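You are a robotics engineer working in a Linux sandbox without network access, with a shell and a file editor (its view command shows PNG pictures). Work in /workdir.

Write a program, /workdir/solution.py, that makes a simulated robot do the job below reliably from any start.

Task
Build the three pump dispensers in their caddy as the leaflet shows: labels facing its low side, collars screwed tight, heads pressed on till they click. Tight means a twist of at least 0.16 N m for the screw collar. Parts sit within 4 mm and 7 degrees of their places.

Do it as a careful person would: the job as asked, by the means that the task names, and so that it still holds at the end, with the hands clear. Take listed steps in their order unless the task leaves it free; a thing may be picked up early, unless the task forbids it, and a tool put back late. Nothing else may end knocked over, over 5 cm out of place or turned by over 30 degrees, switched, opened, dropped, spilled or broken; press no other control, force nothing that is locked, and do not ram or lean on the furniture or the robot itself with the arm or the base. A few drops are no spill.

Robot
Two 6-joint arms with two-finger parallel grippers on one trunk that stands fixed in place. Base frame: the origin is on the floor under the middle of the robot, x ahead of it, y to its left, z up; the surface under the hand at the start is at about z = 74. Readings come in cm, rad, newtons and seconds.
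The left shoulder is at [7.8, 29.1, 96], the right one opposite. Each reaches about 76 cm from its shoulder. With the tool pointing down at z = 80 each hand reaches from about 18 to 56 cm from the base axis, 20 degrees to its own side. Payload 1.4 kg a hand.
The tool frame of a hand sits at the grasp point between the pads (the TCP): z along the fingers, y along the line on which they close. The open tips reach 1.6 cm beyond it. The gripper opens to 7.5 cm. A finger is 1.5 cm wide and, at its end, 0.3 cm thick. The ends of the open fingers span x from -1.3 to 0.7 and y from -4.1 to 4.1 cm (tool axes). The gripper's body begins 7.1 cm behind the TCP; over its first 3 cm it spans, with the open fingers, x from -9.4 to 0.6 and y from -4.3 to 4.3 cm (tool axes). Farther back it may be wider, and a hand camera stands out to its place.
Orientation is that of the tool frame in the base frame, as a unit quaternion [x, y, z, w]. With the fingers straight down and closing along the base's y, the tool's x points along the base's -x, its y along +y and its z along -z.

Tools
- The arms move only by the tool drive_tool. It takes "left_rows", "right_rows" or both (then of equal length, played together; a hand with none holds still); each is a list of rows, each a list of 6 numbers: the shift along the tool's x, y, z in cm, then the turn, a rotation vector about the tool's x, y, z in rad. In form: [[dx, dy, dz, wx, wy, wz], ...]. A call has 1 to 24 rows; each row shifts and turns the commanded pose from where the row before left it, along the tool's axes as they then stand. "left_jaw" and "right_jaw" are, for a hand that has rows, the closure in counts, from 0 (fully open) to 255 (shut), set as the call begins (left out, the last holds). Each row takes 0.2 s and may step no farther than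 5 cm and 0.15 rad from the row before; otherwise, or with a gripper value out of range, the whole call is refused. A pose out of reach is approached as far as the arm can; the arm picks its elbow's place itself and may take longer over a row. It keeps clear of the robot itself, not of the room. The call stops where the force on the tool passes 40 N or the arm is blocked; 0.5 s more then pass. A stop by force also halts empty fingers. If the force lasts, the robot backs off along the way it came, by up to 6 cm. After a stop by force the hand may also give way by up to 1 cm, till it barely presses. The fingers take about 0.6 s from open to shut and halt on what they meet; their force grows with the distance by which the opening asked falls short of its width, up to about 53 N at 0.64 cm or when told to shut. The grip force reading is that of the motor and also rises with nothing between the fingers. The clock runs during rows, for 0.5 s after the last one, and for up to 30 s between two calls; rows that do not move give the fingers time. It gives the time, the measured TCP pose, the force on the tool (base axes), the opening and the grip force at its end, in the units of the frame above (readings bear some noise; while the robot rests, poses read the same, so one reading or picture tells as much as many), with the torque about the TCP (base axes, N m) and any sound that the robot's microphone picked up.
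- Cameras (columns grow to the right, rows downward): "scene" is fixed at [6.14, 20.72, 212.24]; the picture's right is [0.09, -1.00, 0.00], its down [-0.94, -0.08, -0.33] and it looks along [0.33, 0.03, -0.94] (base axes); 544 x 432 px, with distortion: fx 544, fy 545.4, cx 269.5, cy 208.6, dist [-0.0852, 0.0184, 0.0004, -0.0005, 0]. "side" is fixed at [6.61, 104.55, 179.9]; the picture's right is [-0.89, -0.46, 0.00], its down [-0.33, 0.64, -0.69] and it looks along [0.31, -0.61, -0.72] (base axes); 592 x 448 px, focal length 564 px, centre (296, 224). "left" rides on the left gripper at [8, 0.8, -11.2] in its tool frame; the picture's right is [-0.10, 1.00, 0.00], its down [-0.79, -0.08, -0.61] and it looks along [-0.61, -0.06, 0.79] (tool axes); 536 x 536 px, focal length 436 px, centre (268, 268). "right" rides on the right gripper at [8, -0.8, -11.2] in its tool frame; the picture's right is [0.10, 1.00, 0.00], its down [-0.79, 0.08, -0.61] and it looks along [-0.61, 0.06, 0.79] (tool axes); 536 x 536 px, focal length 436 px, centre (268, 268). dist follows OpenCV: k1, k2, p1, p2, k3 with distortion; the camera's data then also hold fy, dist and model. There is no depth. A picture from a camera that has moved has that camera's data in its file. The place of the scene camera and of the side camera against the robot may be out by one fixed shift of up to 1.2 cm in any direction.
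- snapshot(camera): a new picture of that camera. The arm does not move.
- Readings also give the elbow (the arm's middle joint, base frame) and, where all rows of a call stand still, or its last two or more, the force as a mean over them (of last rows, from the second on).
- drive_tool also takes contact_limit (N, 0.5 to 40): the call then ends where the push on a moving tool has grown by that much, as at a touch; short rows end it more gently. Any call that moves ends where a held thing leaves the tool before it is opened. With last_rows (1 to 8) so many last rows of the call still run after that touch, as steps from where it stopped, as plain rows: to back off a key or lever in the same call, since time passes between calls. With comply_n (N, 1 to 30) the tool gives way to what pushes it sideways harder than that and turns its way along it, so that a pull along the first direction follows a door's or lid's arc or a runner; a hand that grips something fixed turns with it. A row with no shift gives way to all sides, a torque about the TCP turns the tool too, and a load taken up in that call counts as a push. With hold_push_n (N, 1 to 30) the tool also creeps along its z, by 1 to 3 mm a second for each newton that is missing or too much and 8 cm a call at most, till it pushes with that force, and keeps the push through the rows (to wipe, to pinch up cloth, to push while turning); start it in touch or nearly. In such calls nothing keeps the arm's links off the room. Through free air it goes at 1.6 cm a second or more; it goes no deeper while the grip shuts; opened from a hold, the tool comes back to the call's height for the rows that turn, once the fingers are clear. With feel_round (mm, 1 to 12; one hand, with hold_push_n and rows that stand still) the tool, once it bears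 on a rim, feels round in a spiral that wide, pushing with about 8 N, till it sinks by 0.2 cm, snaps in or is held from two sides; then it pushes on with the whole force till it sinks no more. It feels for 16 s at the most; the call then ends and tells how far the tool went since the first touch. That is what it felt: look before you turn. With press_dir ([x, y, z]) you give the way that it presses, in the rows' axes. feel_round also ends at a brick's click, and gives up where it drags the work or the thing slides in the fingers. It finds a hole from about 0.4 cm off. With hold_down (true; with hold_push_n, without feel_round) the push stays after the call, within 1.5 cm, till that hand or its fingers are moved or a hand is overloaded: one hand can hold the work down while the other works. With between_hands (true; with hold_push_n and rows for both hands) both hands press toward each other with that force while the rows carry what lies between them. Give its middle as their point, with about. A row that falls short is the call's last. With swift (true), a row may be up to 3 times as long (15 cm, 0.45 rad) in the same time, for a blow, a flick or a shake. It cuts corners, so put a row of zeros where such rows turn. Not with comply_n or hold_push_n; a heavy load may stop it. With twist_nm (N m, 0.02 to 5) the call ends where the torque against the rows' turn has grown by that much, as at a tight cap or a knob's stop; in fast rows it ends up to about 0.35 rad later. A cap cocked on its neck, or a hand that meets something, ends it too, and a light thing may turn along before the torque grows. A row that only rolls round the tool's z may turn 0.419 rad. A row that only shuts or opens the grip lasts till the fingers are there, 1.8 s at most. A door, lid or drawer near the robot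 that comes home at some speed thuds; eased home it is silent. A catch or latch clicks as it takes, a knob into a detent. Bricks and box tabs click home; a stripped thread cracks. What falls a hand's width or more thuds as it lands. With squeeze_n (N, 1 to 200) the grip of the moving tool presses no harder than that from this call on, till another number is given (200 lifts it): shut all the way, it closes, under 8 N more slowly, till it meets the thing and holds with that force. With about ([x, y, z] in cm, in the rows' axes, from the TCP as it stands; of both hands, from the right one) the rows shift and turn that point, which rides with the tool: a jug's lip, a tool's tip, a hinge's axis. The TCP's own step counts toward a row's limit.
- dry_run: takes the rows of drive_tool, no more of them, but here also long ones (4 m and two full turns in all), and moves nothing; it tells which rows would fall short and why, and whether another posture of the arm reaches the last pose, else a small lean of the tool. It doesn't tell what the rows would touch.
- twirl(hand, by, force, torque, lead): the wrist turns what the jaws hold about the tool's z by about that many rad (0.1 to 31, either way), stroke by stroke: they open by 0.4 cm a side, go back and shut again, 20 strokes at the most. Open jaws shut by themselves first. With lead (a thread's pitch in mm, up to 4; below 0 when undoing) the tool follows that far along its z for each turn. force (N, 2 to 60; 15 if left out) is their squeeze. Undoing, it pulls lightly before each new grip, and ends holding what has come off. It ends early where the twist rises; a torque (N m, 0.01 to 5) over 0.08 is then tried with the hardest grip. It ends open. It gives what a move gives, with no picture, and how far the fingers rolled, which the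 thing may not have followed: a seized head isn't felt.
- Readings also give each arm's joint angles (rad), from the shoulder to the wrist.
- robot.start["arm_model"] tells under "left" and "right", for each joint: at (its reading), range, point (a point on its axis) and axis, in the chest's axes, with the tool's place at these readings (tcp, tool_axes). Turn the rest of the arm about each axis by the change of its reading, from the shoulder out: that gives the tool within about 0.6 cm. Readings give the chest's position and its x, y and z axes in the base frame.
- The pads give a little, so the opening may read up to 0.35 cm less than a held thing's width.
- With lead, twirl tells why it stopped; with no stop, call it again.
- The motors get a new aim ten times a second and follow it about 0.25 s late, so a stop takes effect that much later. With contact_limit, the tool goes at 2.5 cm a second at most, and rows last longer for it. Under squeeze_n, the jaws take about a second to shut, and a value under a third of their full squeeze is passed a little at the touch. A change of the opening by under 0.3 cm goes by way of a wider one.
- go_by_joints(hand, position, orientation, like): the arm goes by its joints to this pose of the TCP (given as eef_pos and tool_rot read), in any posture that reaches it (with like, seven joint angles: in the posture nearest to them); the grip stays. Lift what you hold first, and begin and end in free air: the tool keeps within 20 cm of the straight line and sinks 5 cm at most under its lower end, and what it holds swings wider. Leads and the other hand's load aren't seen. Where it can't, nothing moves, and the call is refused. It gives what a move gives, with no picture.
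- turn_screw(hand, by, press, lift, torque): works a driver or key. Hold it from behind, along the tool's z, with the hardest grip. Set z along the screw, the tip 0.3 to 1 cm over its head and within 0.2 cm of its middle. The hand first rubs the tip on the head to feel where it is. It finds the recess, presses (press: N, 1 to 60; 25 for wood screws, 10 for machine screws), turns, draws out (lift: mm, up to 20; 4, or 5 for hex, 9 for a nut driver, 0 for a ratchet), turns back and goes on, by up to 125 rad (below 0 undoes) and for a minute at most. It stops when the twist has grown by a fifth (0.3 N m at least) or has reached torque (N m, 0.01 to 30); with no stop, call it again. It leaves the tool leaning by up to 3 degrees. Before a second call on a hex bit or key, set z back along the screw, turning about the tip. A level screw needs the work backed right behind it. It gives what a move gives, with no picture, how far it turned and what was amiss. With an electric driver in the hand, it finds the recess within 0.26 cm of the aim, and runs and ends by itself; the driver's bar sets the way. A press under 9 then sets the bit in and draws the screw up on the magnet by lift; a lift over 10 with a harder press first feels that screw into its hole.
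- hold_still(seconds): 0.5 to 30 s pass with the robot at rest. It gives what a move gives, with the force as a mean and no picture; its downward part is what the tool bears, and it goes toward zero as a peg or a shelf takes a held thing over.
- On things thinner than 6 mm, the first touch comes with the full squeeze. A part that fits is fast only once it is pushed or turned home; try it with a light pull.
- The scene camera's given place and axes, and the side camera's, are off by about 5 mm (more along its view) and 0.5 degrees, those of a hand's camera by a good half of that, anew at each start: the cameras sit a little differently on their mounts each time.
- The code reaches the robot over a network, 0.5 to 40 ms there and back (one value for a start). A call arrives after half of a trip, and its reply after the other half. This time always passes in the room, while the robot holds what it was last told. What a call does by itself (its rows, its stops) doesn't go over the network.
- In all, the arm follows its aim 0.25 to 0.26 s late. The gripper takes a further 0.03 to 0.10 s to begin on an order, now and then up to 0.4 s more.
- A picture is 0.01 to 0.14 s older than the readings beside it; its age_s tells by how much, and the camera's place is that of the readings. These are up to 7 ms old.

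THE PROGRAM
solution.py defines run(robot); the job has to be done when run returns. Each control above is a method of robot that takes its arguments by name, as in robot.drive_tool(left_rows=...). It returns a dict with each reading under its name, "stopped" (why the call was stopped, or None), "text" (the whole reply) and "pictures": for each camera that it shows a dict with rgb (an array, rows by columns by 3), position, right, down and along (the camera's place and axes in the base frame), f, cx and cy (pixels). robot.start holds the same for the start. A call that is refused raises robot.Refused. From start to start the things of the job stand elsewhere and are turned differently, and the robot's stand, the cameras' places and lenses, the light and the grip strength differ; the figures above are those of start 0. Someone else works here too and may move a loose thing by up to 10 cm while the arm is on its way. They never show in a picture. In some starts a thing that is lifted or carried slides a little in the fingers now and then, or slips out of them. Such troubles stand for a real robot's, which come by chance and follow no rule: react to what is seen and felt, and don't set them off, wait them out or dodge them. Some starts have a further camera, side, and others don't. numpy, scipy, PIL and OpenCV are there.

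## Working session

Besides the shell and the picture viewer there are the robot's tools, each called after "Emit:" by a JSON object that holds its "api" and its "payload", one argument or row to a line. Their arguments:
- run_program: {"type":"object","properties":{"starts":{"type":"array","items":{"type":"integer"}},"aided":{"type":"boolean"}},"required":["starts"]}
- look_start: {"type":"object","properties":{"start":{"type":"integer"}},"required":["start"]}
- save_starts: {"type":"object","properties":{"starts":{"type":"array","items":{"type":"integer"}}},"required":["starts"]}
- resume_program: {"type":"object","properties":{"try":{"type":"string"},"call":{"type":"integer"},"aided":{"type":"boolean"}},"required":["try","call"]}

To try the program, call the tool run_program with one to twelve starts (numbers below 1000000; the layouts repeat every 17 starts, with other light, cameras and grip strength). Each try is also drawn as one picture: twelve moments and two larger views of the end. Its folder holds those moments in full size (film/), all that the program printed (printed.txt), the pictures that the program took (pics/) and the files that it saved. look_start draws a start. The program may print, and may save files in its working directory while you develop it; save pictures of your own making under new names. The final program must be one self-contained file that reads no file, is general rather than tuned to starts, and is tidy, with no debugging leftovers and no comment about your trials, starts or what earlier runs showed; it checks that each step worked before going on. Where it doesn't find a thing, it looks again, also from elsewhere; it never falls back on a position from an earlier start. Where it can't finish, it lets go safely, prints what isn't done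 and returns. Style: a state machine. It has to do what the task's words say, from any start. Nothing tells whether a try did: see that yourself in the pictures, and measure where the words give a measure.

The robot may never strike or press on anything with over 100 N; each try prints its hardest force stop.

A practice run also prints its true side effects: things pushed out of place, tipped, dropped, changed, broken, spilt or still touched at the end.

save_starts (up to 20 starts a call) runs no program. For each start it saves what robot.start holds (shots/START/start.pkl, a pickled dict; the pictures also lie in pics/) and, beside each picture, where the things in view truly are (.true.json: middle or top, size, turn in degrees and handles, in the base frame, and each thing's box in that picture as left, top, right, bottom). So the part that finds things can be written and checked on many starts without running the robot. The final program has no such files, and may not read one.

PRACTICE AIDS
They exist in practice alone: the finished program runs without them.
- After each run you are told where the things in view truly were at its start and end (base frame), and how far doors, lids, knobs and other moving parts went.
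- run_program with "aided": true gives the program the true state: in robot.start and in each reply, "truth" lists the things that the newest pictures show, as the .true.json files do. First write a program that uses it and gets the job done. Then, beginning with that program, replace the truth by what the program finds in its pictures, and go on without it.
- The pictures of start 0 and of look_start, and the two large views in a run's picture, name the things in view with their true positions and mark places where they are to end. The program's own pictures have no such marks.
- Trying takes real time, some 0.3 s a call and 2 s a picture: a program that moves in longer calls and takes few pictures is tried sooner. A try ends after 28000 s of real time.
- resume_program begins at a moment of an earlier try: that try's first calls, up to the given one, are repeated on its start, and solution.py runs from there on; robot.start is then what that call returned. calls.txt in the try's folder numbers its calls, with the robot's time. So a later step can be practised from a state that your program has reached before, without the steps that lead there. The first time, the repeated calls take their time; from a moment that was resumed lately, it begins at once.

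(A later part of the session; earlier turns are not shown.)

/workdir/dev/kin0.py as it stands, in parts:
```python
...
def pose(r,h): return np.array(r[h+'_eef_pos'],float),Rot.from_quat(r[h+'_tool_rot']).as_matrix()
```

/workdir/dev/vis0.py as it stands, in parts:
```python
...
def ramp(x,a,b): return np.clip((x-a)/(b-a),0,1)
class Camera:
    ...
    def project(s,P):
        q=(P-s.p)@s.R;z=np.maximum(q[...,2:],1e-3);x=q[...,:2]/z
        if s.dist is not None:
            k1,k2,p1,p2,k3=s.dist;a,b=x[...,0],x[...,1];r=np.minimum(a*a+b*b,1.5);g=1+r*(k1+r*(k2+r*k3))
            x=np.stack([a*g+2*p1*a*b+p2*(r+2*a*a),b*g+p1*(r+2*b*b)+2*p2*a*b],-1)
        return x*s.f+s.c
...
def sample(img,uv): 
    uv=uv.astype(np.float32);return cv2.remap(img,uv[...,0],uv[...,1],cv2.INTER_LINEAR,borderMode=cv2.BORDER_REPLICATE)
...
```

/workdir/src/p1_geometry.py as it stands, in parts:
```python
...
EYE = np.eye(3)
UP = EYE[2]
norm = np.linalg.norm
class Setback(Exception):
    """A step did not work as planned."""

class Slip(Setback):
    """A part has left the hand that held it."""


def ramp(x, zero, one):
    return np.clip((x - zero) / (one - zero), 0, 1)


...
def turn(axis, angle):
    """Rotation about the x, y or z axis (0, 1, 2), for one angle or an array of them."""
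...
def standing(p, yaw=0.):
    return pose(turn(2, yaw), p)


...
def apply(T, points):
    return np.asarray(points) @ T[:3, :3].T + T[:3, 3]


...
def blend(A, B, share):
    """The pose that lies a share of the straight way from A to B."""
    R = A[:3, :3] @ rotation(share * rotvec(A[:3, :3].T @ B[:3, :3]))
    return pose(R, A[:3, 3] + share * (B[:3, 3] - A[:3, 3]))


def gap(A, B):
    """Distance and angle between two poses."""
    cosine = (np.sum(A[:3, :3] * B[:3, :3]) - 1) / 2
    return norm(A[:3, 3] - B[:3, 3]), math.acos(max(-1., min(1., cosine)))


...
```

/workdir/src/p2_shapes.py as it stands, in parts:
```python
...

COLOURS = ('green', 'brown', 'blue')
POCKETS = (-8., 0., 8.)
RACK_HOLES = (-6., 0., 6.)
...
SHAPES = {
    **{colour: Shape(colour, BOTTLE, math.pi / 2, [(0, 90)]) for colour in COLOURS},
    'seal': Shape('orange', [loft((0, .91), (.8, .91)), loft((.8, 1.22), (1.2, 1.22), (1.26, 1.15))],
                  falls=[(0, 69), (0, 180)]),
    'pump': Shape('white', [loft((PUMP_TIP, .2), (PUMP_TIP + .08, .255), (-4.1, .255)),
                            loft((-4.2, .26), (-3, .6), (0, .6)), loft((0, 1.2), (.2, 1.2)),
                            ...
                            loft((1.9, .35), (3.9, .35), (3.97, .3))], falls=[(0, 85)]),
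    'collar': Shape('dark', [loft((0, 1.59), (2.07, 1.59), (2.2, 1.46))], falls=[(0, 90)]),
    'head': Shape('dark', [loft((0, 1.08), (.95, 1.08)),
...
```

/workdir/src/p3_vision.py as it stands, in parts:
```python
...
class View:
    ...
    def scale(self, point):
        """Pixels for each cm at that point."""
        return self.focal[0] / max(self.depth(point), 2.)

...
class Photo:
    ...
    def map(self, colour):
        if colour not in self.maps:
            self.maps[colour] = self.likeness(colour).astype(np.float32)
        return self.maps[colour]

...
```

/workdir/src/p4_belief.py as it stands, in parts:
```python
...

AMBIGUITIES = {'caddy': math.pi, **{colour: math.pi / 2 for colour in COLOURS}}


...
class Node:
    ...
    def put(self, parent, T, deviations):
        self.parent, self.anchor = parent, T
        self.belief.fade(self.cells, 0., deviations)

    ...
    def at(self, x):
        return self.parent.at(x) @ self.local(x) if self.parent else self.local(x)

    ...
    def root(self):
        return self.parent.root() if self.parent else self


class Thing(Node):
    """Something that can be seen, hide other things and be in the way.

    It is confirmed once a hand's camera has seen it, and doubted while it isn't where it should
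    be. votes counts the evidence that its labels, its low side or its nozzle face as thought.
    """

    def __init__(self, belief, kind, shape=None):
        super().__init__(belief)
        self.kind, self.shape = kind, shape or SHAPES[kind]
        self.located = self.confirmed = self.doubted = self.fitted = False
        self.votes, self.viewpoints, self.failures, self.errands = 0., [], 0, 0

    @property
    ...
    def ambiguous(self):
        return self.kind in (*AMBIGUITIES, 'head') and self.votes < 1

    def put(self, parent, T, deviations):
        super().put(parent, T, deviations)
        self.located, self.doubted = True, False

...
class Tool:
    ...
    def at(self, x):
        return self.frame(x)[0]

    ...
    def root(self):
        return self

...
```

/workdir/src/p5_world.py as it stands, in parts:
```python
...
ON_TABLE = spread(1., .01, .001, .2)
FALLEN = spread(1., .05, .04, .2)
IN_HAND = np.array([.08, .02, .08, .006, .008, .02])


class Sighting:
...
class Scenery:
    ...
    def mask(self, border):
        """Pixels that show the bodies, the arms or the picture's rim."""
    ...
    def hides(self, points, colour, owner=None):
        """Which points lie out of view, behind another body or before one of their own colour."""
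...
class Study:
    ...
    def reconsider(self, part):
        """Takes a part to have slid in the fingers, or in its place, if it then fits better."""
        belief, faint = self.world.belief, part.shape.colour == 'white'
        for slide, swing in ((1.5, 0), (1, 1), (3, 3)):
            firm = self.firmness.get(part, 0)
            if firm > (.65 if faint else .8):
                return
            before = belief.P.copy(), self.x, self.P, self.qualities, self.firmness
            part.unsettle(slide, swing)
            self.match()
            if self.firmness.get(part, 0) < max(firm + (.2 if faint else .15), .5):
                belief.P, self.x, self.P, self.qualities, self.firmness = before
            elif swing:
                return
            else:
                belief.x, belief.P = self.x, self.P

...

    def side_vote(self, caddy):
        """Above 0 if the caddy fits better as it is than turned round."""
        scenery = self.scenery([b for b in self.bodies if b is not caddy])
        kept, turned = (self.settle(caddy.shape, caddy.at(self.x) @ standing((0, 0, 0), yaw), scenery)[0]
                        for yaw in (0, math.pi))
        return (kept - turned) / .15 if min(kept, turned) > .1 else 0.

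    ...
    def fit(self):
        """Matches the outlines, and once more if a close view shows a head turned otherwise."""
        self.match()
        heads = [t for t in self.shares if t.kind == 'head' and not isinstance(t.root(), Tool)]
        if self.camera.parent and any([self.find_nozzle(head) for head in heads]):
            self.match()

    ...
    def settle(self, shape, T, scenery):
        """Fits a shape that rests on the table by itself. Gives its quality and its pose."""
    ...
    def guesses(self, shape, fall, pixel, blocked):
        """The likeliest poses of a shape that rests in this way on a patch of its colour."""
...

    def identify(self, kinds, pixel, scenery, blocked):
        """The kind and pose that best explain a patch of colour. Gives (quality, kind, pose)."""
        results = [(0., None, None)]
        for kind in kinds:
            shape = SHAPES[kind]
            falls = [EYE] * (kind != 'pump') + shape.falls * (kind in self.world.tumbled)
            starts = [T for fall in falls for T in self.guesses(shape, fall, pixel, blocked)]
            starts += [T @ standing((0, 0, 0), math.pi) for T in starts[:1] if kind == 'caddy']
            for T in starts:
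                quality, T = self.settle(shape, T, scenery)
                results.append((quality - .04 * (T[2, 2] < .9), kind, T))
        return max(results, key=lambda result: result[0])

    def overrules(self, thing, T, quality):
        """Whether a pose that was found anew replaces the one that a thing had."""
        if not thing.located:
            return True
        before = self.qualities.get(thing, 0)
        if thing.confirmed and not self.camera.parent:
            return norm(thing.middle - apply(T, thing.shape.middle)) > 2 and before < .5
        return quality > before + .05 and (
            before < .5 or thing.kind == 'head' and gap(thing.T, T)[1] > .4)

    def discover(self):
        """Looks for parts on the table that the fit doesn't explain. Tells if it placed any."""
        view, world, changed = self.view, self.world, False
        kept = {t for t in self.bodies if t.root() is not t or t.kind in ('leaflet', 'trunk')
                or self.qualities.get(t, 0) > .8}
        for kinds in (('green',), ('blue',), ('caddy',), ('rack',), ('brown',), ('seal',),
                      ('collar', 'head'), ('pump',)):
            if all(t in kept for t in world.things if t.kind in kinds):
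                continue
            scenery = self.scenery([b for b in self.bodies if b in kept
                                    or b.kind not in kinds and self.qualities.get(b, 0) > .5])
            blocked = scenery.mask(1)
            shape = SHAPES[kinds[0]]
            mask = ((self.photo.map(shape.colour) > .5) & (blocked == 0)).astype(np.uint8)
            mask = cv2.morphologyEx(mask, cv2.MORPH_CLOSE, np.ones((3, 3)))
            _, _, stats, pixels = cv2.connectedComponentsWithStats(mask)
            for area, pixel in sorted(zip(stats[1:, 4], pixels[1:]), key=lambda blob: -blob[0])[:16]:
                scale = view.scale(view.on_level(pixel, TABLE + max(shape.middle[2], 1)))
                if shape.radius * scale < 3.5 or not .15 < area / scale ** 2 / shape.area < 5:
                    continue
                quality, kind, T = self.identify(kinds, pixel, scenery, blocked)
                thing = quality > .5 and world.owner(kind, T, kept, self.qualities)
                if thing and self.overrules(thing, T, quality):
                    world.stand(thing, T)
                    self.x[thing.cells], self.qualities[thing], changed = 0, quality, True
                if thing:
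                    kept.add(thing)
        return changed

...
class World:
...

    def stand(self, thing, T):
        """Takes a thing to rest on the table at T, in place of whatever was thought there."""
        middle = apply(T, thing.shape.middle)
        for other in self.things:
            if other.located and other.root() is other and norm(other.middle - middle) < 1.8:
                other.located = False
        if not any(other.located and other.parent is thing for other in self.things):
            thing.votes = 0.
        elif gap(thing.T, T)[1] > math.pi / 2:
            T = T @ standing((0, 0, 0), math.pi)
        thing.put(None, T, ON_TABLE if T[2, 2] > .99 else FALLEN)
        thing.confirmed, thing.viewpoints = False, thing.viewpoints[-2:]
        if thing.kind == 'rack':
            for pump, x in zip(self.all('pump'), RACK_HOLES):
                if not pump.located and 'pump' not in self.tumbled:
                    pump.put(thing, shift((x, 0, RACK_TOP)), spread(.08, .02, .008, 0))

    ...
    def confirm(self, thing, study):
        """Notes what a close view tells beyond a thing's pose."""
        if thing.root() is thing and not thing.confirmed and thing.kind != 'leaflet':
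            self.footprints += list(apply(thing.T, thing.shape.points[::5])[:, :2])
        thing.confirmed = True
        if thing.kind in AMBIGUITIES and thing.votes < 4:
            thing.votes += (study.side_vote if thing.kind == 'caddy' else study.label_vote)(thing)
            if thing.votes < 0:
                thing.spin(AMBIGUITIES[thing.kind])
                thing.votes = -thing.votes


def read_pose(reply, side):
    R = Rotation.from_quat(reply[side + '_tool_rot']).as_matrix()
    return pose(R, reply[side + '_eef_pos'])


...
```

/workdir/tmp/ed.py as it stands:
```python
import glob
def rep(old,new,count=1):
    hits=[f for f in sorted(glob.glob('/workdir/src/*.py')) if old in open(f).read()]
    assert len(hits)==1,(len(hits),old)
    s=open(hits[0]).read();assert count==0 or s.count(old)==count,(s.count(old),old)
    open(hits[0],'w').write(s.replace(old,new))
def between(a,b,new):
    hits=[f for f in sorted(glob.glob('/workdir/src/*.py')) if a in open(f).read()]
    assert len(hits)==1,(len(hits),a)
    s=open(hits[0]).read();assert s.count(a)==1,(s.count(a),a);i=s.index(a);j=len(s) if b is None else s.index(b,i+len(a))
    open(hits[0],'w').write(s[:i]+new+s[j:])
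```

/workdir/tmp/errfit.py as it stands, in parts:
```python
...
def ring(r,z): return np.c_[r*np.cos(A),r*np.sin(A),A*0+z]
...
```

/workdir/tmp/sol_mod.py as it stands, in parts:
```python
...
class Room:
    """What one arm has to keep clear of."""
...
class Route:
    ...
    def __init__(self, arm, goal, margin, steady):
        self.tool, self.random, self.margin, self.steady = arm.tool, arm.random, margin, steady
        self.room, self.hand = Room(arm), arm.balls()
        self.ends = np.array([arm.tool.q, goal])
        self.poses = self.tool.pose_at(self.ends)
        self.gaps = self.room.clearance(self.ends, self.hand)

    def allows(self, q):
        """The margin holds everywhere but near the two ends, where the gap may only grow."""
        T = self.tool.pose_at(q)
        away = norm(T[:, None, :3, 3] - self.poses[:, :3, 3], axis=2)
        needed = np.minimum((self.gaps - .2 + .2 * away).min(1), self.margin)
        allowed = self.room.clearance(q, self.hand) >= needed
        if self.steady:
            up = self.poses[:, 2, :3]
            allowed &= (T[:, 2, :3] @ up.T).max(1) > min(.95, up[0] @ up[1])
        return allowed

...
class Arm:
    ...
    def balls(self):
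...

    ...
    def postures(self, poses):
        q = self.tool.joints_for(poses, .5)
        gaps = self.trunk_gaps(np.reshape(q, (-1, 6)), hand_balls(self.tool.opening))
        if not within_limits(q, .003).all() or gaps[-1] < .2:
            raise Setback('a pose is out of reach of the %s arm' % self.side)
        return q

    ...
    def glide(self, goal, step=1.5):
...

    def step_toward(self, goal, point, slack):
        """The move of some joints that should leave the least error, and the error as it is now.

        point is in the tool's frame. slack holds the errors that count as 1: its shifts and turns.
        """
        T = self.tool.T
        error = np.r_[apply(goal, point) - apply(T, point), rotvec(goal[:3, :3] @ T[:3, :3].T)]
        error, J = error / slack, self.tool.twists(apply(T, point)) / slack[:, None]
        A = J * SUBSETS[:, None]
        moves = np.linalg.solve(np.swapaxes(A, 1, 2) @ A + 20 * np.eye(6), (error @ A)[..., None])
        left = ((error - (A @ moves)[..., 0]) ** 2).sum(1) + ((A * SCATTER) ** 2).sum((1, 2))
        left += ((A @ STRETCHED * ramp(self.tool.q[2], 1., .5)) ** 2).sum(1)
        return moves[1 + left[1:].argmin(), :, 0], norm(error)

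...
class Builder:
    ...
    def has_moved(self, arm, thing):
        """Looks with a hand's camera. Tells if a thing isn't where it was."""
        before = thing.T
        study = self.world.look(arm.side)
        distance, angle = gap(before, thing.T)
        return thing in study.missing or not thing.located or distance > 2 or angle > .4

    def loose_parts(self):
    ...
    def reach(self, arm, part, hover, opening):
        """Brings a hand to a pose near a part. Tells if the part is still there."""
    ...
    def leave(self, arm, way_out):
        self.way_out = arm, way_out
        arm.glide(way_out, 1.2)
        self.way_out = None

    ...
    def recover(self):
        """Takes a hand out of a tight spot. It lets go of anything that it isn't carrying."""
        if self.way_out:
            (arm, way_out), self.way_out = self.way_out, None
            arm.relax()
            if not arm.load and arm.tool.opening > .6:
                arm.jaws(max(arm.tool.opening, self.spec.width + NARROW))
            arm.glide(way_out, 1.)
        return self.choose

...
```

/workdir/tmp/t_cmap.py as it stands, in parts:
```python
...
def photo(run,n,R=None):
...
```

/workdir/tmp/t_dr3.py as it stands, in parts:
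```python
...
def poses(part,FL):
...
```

View /workdir/tmp/m.png

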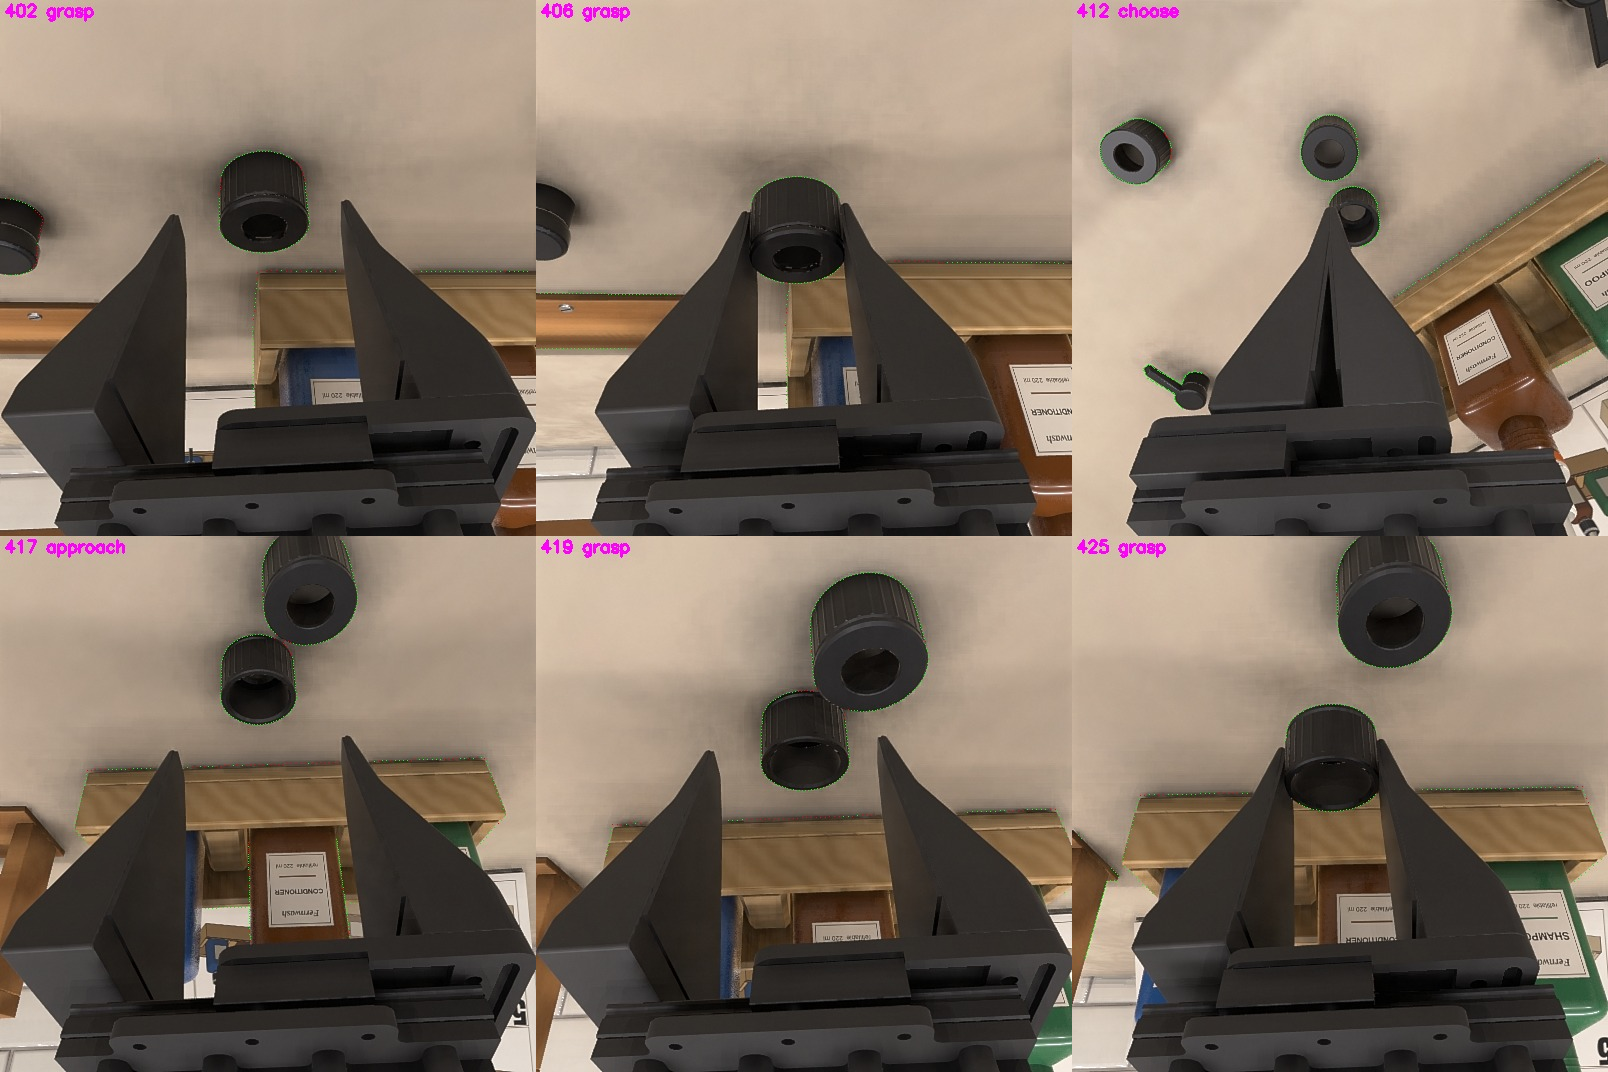

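```bash
cd /workdir; export OMP_NUM_THREADS=1 OPENBLAS_NUM_THREADS=1; cp -r src src_v20; cd tmp; cat > e1.py <<'EOF'
from ed import *
# ---- geometry
rep('''class Slip(Setback):
    """A part has left the hand that held it."""
''','''class Slip(Setback):
    """A part has left the hand that held it."""


class OutOfReach(Setback):
    """The arm can't take a pose."""
''')
# ---- shapes
rep('''COLOURS = ('green', 'brown', 'blue')
''','''COLOURS, SMALL = ('green', 'brown', 'blue'), ('seal', 'collar', 'head')
''')
rep("""(2.2, 1.46))], falls=[(0, 90)]),""","""(2.2, 1.46))], falls=[(0, 90)]),""")
# ---- belief
rep("""AMBIGUITIES = {'caddy': math.pi, **{colour: math.pi / 2 for colour in COLOURS}}
""","""# The turns that leave an outline nearly as it is.
AMBIGUITIES = {'caddy': pose(turn(2, math.pi)), 'collar': pose(turn(0, math.pi), 2.2 * UP),
               **{colour: pose(turn(2, math.pi / 2)) for colour in COLOURS}}
""")
rep('''    be. votes counts the evidence that its labels, its low side or its nozzle face as thought.
''','''    be. votes counts the evidence that its labels, its low side, its open end or its nozzle face
    as thought, and poise the evidence that it rests on the table in the way that is thought.
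''')
rep("""        self.votes, self.viewpoints, self.failures, self.errands = 0., [], 0, 0
""","""        self.votes, self.poise, self.viewpoints, self.failures, self.errands = 0., 1., [], 0, 0
""")
rep("""        return self.kind in (*AMBIGUITIES, 'head') and self.votes < 1
""","""        return self.poise < 1 or self.kind in (*AMBIGUITIES, 'head') and self.votes < 1
""")
# ---- world
rep("""            if firm > (.65 if faint else .8):
                return
""","""            if firm > (.65 if faint else .8):
                return
            if swing and part.kind in SMALL and self.qualities.get(part, 0) > .55:
                return
""")
rep('''    def side_vote(self, caddy):''','''    def end_vote(self, collar):
        """Above 0 if the end in sight is as it should be: a broad ring on top, else a thin rim."""
        view, T = self.view, collar.at(self.x)
        ray = view.p - apply(T, collar.shape.middle)
        facing = T[:3, 2] @ ray / norm(ray)
        z = collar.shape.height * (facing > 0)
        rings = np.array([apply(T, ring(z, radius)) for radius in (.6, 1.04, 1.38)])
        shown = ~self.scenery(self.bodies).hides(rings[2], None, collar)
        if shown.mean() < .5:
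            return 0.
        light = np.log(sample(self.photo.light, view.project(rings)) + .02)
        hole, rim = np.median(abs(np.diff(light[:, shown], axis=0)), axis=1)
        weight = ramp(abs(facing) * view.scale(T[:3, 3]), 5, 12)
        return np.sign(facing) * weight * np.clip(math.log((hole + .03) / (rim + .03)) - .6, -1, 1)

    def attitude_vote(self, part):
        """Above 0 if a part fits better as it rests than in any other way. Gives that way too."""
        T, scenery = part.at(self.x), self.scenery([b for b in self.bodies if b is not part])
        pixel = self.view.project(apply(T, part.shape.middle))
        falls = [fall for fall in (EYE, *part.shape.falls) if fall[2] @ T[2, :3] < .8
                 and (part.kind != 'collar' or abs(abs(fall[2, 2]) - abs(T[2, 2])) > .5)]
        quality, rival = self.best_fit(part.shape, falls, pixel, scenery, scenery.mask(1))
        return (self.settle(part.shape, T, scenery)[0] - quality) / .15, rival

    def fills(self, thing):
        """Whether a thing's colour shows all over its place, be its outline clear or not."""
        piece = thing.shape.pieces[0]
        points = apply(thing.at(self.x), piece.middle + .7 * (piece.points - piece.middle))
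        shown = ~self.scenery(self.bodies).hides(points, None, thing)
        colours = sample(self.photo.map(thing.shape.colour), self.view.project(points))
        return colours.ravel() @ shown > .9 * shown.sum()

    def side_vote(self, caddy):''')
between('''    def identify(self, kinds, pixel, scenery, blocked):''','''    def overrules(''','''    def best_fit(self, shape, falls, pixel, scenery, blocked):
        """Quality and pose of a shape that best explains a patch, resting in one of these ways."""
        starts = [T for fall in falls for T in self.guesses(shape, fall, pixel, blocked)]
        starts += [T @ AMBIGUITIES['caddy'] for T in starts[:1] if shape is SHAPES['caddy']]
        fits = [self.settle(shape, T, scenery) for T in starts]
        return max([(0., None), *((quality - .04 * (T[2, 2] < .9), T) for quality, T in fits)],
                   key=lambda fit: fit[0])

    def identify(self, kinds, pixel, scenery, blocked):
        """The kind and pose that best explain a patch of colour. Gives (quality, pose, kind)."""
        fits = []
        for kind in kinds:
            falls = [EYE] * (kind != 'pump') + SHAPES[kind].falls * (kind in self.world.tumbled)
            fits.append((*self.best_fit(SHAPES[kind], falls, pixel, scenery, blocked), kind))
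        return max(fits, key=lambda fit: fit[0])

''')
rep("quality, kind, T = self.identify(","quality, T, kind = self.identify(")
rep("""        if not any(other.located and other.parent is thing for other in self.things):
            thing.votes = 0.
        elif gap(thing.T, T)[1] > math.pi / 2:
            T = T @ standing((0, 0, 0), math.pi)
        thing.put(None, T, ON_TABLE if T[2, 2] > .99 else FALLEN)
""","""        if not any(other.located and other.parent is thing for other in self.things):
            self.question(thing)
        elif gap(thing.T, T)[1] > math.pi / 2:
            T = T @ standing((0, 0, 0), math.pi)
        thing.put(None, T, ON_TABLE if abs(T[2, 2]) > .99 else FALLEN)
""")
rep('''    def stand(self, thing, T):''','''    def question(self, thing):
        """Forgets how a thing faces and, if it may have tumbled, how it rests."""
        upright = thing.kind not in self.tumbled
        thing.votes = SURE * (upright and thing.kind == 'collar')
        thing.poise = float(upright or thing.kind not in SMALL)

    def stand(self, thing, T):''')
between('''        if thing.kind in AMBIGUITIES and thing.votes < 4:''','''def read_pose(''','''        if thing.poise < 1 and thing.root() is thing:
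            vote, rival = study.attitude_vote(thing)
            poise = thing.poise + vote + .25
            if poise < 0 and rival is not None:
                self.stand(thing, rival)
                thing.poise, thing.doubted = -poise, True
                return
            thing.poise = poise
        if thing.kind in AMBIGUITIES and thing.votes < SURE:
            vote = {'caddy': study.side_vote, 'collar': study.end_vote}.get(thing.kind, study.label_vote)
            thing.votes += vote(thing)
            if thing.votes < 0:
                thing.anchor, thing.votes = thing.anchor @ AMBIGUITIES[thing.kind], -thing.votes


''')
rep("""IN_HAND = np.array([.08, .02, .08, .006, .008, .02])
""","""IN_HAND = np.array([.08, .02, .08, .006, .008, .02])
SURE = 4.
""")
# ---- motion
rep("""            raise Setback('a pose is out of reach of the %s arm' % self.side)""","""            raise OutOfReach('a pose is out of reach of the %s arm' % self.side)""")
rep('''    def step_toward(self''','''    def retreat(self, goal):
        """Glides toward a pose as far as that is in reach."""
        for share in (1, .7, .4):
            with contextlib.suppress(OutOfReach):
                return self.glide(blend(self.tool.T, goal, share), 1.2)

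    def step_toward(self''')
rep("""        self.room, self.hand = Room(arm), arm.balls()
""","""        self.room, self.hand, self.loaded = Room(arm), arm.balls(), bool(arm.load)
""")
rep('''        """The margin holds everywhere but near the two ends, where the gap may only grow."""
''','''        """The margin holds everywhere but near the two ends, where the gap may only grow.

        A load stays over the table.
        """
''')
rep("""        if self.steady:
            up =""","""        if self.loaded:
            allowed &= T[:, 0, 3] > min(24, self.poses[:, 0, 3].min() - 2)
        if self.steady:
            up =""")
# ---- task
rep("""        return thing in study.missing or not thing.located or distance > 2 or angle > .4
""","""        gone = not thing.located or thing in study.missing and not study.fills(thing)
        return gone or distance > 2 or angle > .4
""")
rep("""        arm.glide(way_out, 1.2)
""","""        arm.retreat(way_out)
""")
rep("""            arm.glide(way_out, 1.)
""","""            arm.retreat(way_out)
""")
EOF
python e1.py; cd ..; grep -n "has_moved\|\.votes\|tumbled" src/p*.py | cut -c1-170; grep -h "st  F" runs/021_start34/log.txt | grep -v turned | tail -22 | cut -c1-200
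```

```text
src/p4_belief.py:116:        self.votes, self.poise, self.viewpoints, self.failures, self.errands = 0., 1., [], 0, 0
src/p4_belief.py:124:        return self.poise < 1 or self.kind in (*AMBIGUITIES, 'head') and self.votes < 1
src/p5_world.py:306:            head.votes = float(self.qualities.get(head, 0) > .8) if shown[0] else head.votes
src/p5_world.py:310:        yaw, head.votes = best + peak @ wrap(yaws - best) / peak.sum(), 1.
src/p5_world.py:379:            falls = [EYE] * (kind != 'pump') + SHAPES[kind].falls * (kind in self.world.tumbled)
src/p5_world.py:457:        self.tumbled, self.footprints, self.let_go = set(), [], None
src/p5_world.py:492:        """Forgets how a thing faces and, if it may have tumbled, how it rests."""
src/p5_world.py:493:        upright = thing.kind not in self.tumbled
src/p5_world.py:494:        thing.votes = SURE * (upright and thing.kind == 'collar')
src/p5_world.py:511:                if not pump.located and 'pump' not in self.tumbled:
src/p5_world.py:525:        self.tumbled.add(thing.kind)
src/p5_world.py:567:        if thing.kind in AMBIGUITIES and thing.votes < SURE:
src/p5_world.py:569:            thing.votes += vote(thing)
src/p5_world.py:570:            if thing.votes < 0:
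src/p5_world.py:571:                thing.anchor, thing.votes = thing.anchor @ AMBIGUITIES[thing.kind], -thing.votes
src/p8_task.py:102:    def has_moved(self, arm, thing):
src/p8_task.py:133:        self.world.tumbled.update([thing.kind] * bool(self.job.attempts > 1))
src/p8_task.py:266:        return not self.has_moved(arm, part)
src/p8_task.py:285:        if self.has_moved(arm, part):
src/p8_task.py:306:        if self.preview(arm, apply(part.T, ring(1, 2)[::5]), self.beside(4)) and self.has_moved(arm, part):
src/p8_task.py:338:            if self.has_moved(arm, part):
src/p8_task.py:349:        part.doubted, part.votes, part.viewpoints = True, 0., []
src/p8_task.py:350:        self.world.tumbled.add(part.kind)
src/p8_task.py:412:    def place_has_moved(self):
src/p8_task.py:417:        self.caddy.doubted = self.has_moved(arm, place.anchor)
src/p8_task.py:430:        if place.anchor is not self.caddy and self.preview(arm, marks, hover) and self.place_has_moved():
src/p8_task.py:433:        if self.place_has_moved():
src/p8_task.py:511:            self.world.tumbled.update([part.kind] * bool(place.T[2, 2] < .99))
src/p8_task.py:514:            head.votes = 0.
[515 1808s]   st  F [3.5, -0.9, 0.6] M [-0.01, 0.04, 0.01] lag [-14 -44  47 -37 -11 -18] open 3.08 off 0.06 2.28 
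[522 1828s]   st  F [3.2, 0.7, -0.6] M [-0.01, 0.02, -0.03] lag [-12 -47  49 -42   2   6] open 3.08 off 0.10 -0.03 
[537 1879s]   st  F [0.4, -0.2, 0.4] M [-0.05, 0.01, 0.03] lag [ -3 -28  21  -6   4 -26] open 3.05  
[614 2165s]   st  F [0.0, 0.7, 4.0] M [-0.01, 0.04, 0.0] lag [  5  44  11  37 -13 -10] open 3.09 off 0.29 0.09 
[641 2233s]   st  F [2.4, 0.8, 0.0] M [-0.03, 0.0, 0.0] lag [ -1 -56  56 -37  12   9] open 3.07 off 0.42 2.53 
[648 2251s]   st  F [2.1, -0.4, 1.5] M [-0.01, 0.08, -0.02] lag [ -8 -38  60 -52   9  12] open 3.07 off 0.29 1.04 
[649 2260s]   st  F [2.0, -0.4, 1.1] M [-0.03, 0.0, 0.02] lag [-11 -55  59 -46 -12 -24] open 3.07 off 0.16 0.01 
[663 2320s]   st  F [-0.7, 1.2, -2.9] M [0.0, -0.09, 0.07] lag [ -1 -37  36 -12  12 -20] open 3.07  
[743 2584s]   st  F [1.8, -0.3, 2.8] M [-0.01, -0.01, -0.03] lag [-20 -42  66 -50   2   6] open 2.37 off 0.15 0.88 
[744 2588s]   st  F [0.6, 0.5, 8.2] M [0.06, -0.01, 0.0] lag [-20  34  68  23 -15   1] open 2.37 off 0.21 0.56 
[745 2591s]   st  F [-0.2, 0.4, 13.4] M [0.04, -0.01, 0.0] lag [-19  46  90  30 -19 -23] open 2.37 off 0.23 0.06 
[781 2686s]   st  F [-1.1, 0.2, 4.5] M [-0.01, 0.06, -0.01] lag [-14  -7  69 -39 -23 -13] open 2.33 off 0.61 0.85 
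[782 2691s]   st  F [0.2, 0.0, 9.0] M [0.06, -0.05, 0.01] lag [-13  29  80  76 -59   9] open 2.33 off 0.34 0.62 
[783 2695s]   st  F [0.3, 0.5, 13.1] M [0.09, -0.06, -0.01] lag [ -9  41  99 101 -85   6] open 2.33 off 0.36 0.07 
[814 2763s]   st  F [-0.5, -0.8, 6.6] M [0.03, 0.08, -0.01] lag [ -3  -8  76 -36 -30   5] open 2.37 off 0.62 1.00 
[815 2771s]   st  F [-0.2, -1.0, 4.1] M [0.02, 0.02, 0.0] lag [-14 -31  62 -31 -32 -24] open 2.37 off 0.15 0.98 
[816 2775s]   st  F [-0.78, -0.41, 5.39] M [-0.01, -0.02, 0.01] lag [-14  13  62   5 -38 -16] open 2.37 off 0.27 0.95 
[817 2783s]   st  F [1.4, -1.8, 5.4] M [0.05, 0.05, 0.01] lag [-18 -22  71 -21 -52 -24] open 2.37 off 0.10 0.89 
[818 2788s]   st  F [0.1, -1.0, 8.3] M [0.02, -0.04, 0.01] lag [-14  23  77  25 -72 -10] open 2.37 off 0.60 0.07 
[819 2793s]   st  F [-0.2, -2.3, 14.2] M [0.03, -0.05, 0.04] lag [ -14   50  100   29 -118  -13] open 2.37 off 0.44 -0.06 
[820 2799s]   st  F [0.7, -0.3, 17.6] M [0.03, 0.0, -0.02] lag [ -12   70  104   57 -156  -10] open 2.37 off 0.46 -0.42 
[833 2839s]   st  F [-2.1, -0.1, -1.3] M [0.02, 0.03, 0.04] lag [-18 -20  40 -14  -4 -28] open 2.39  
```

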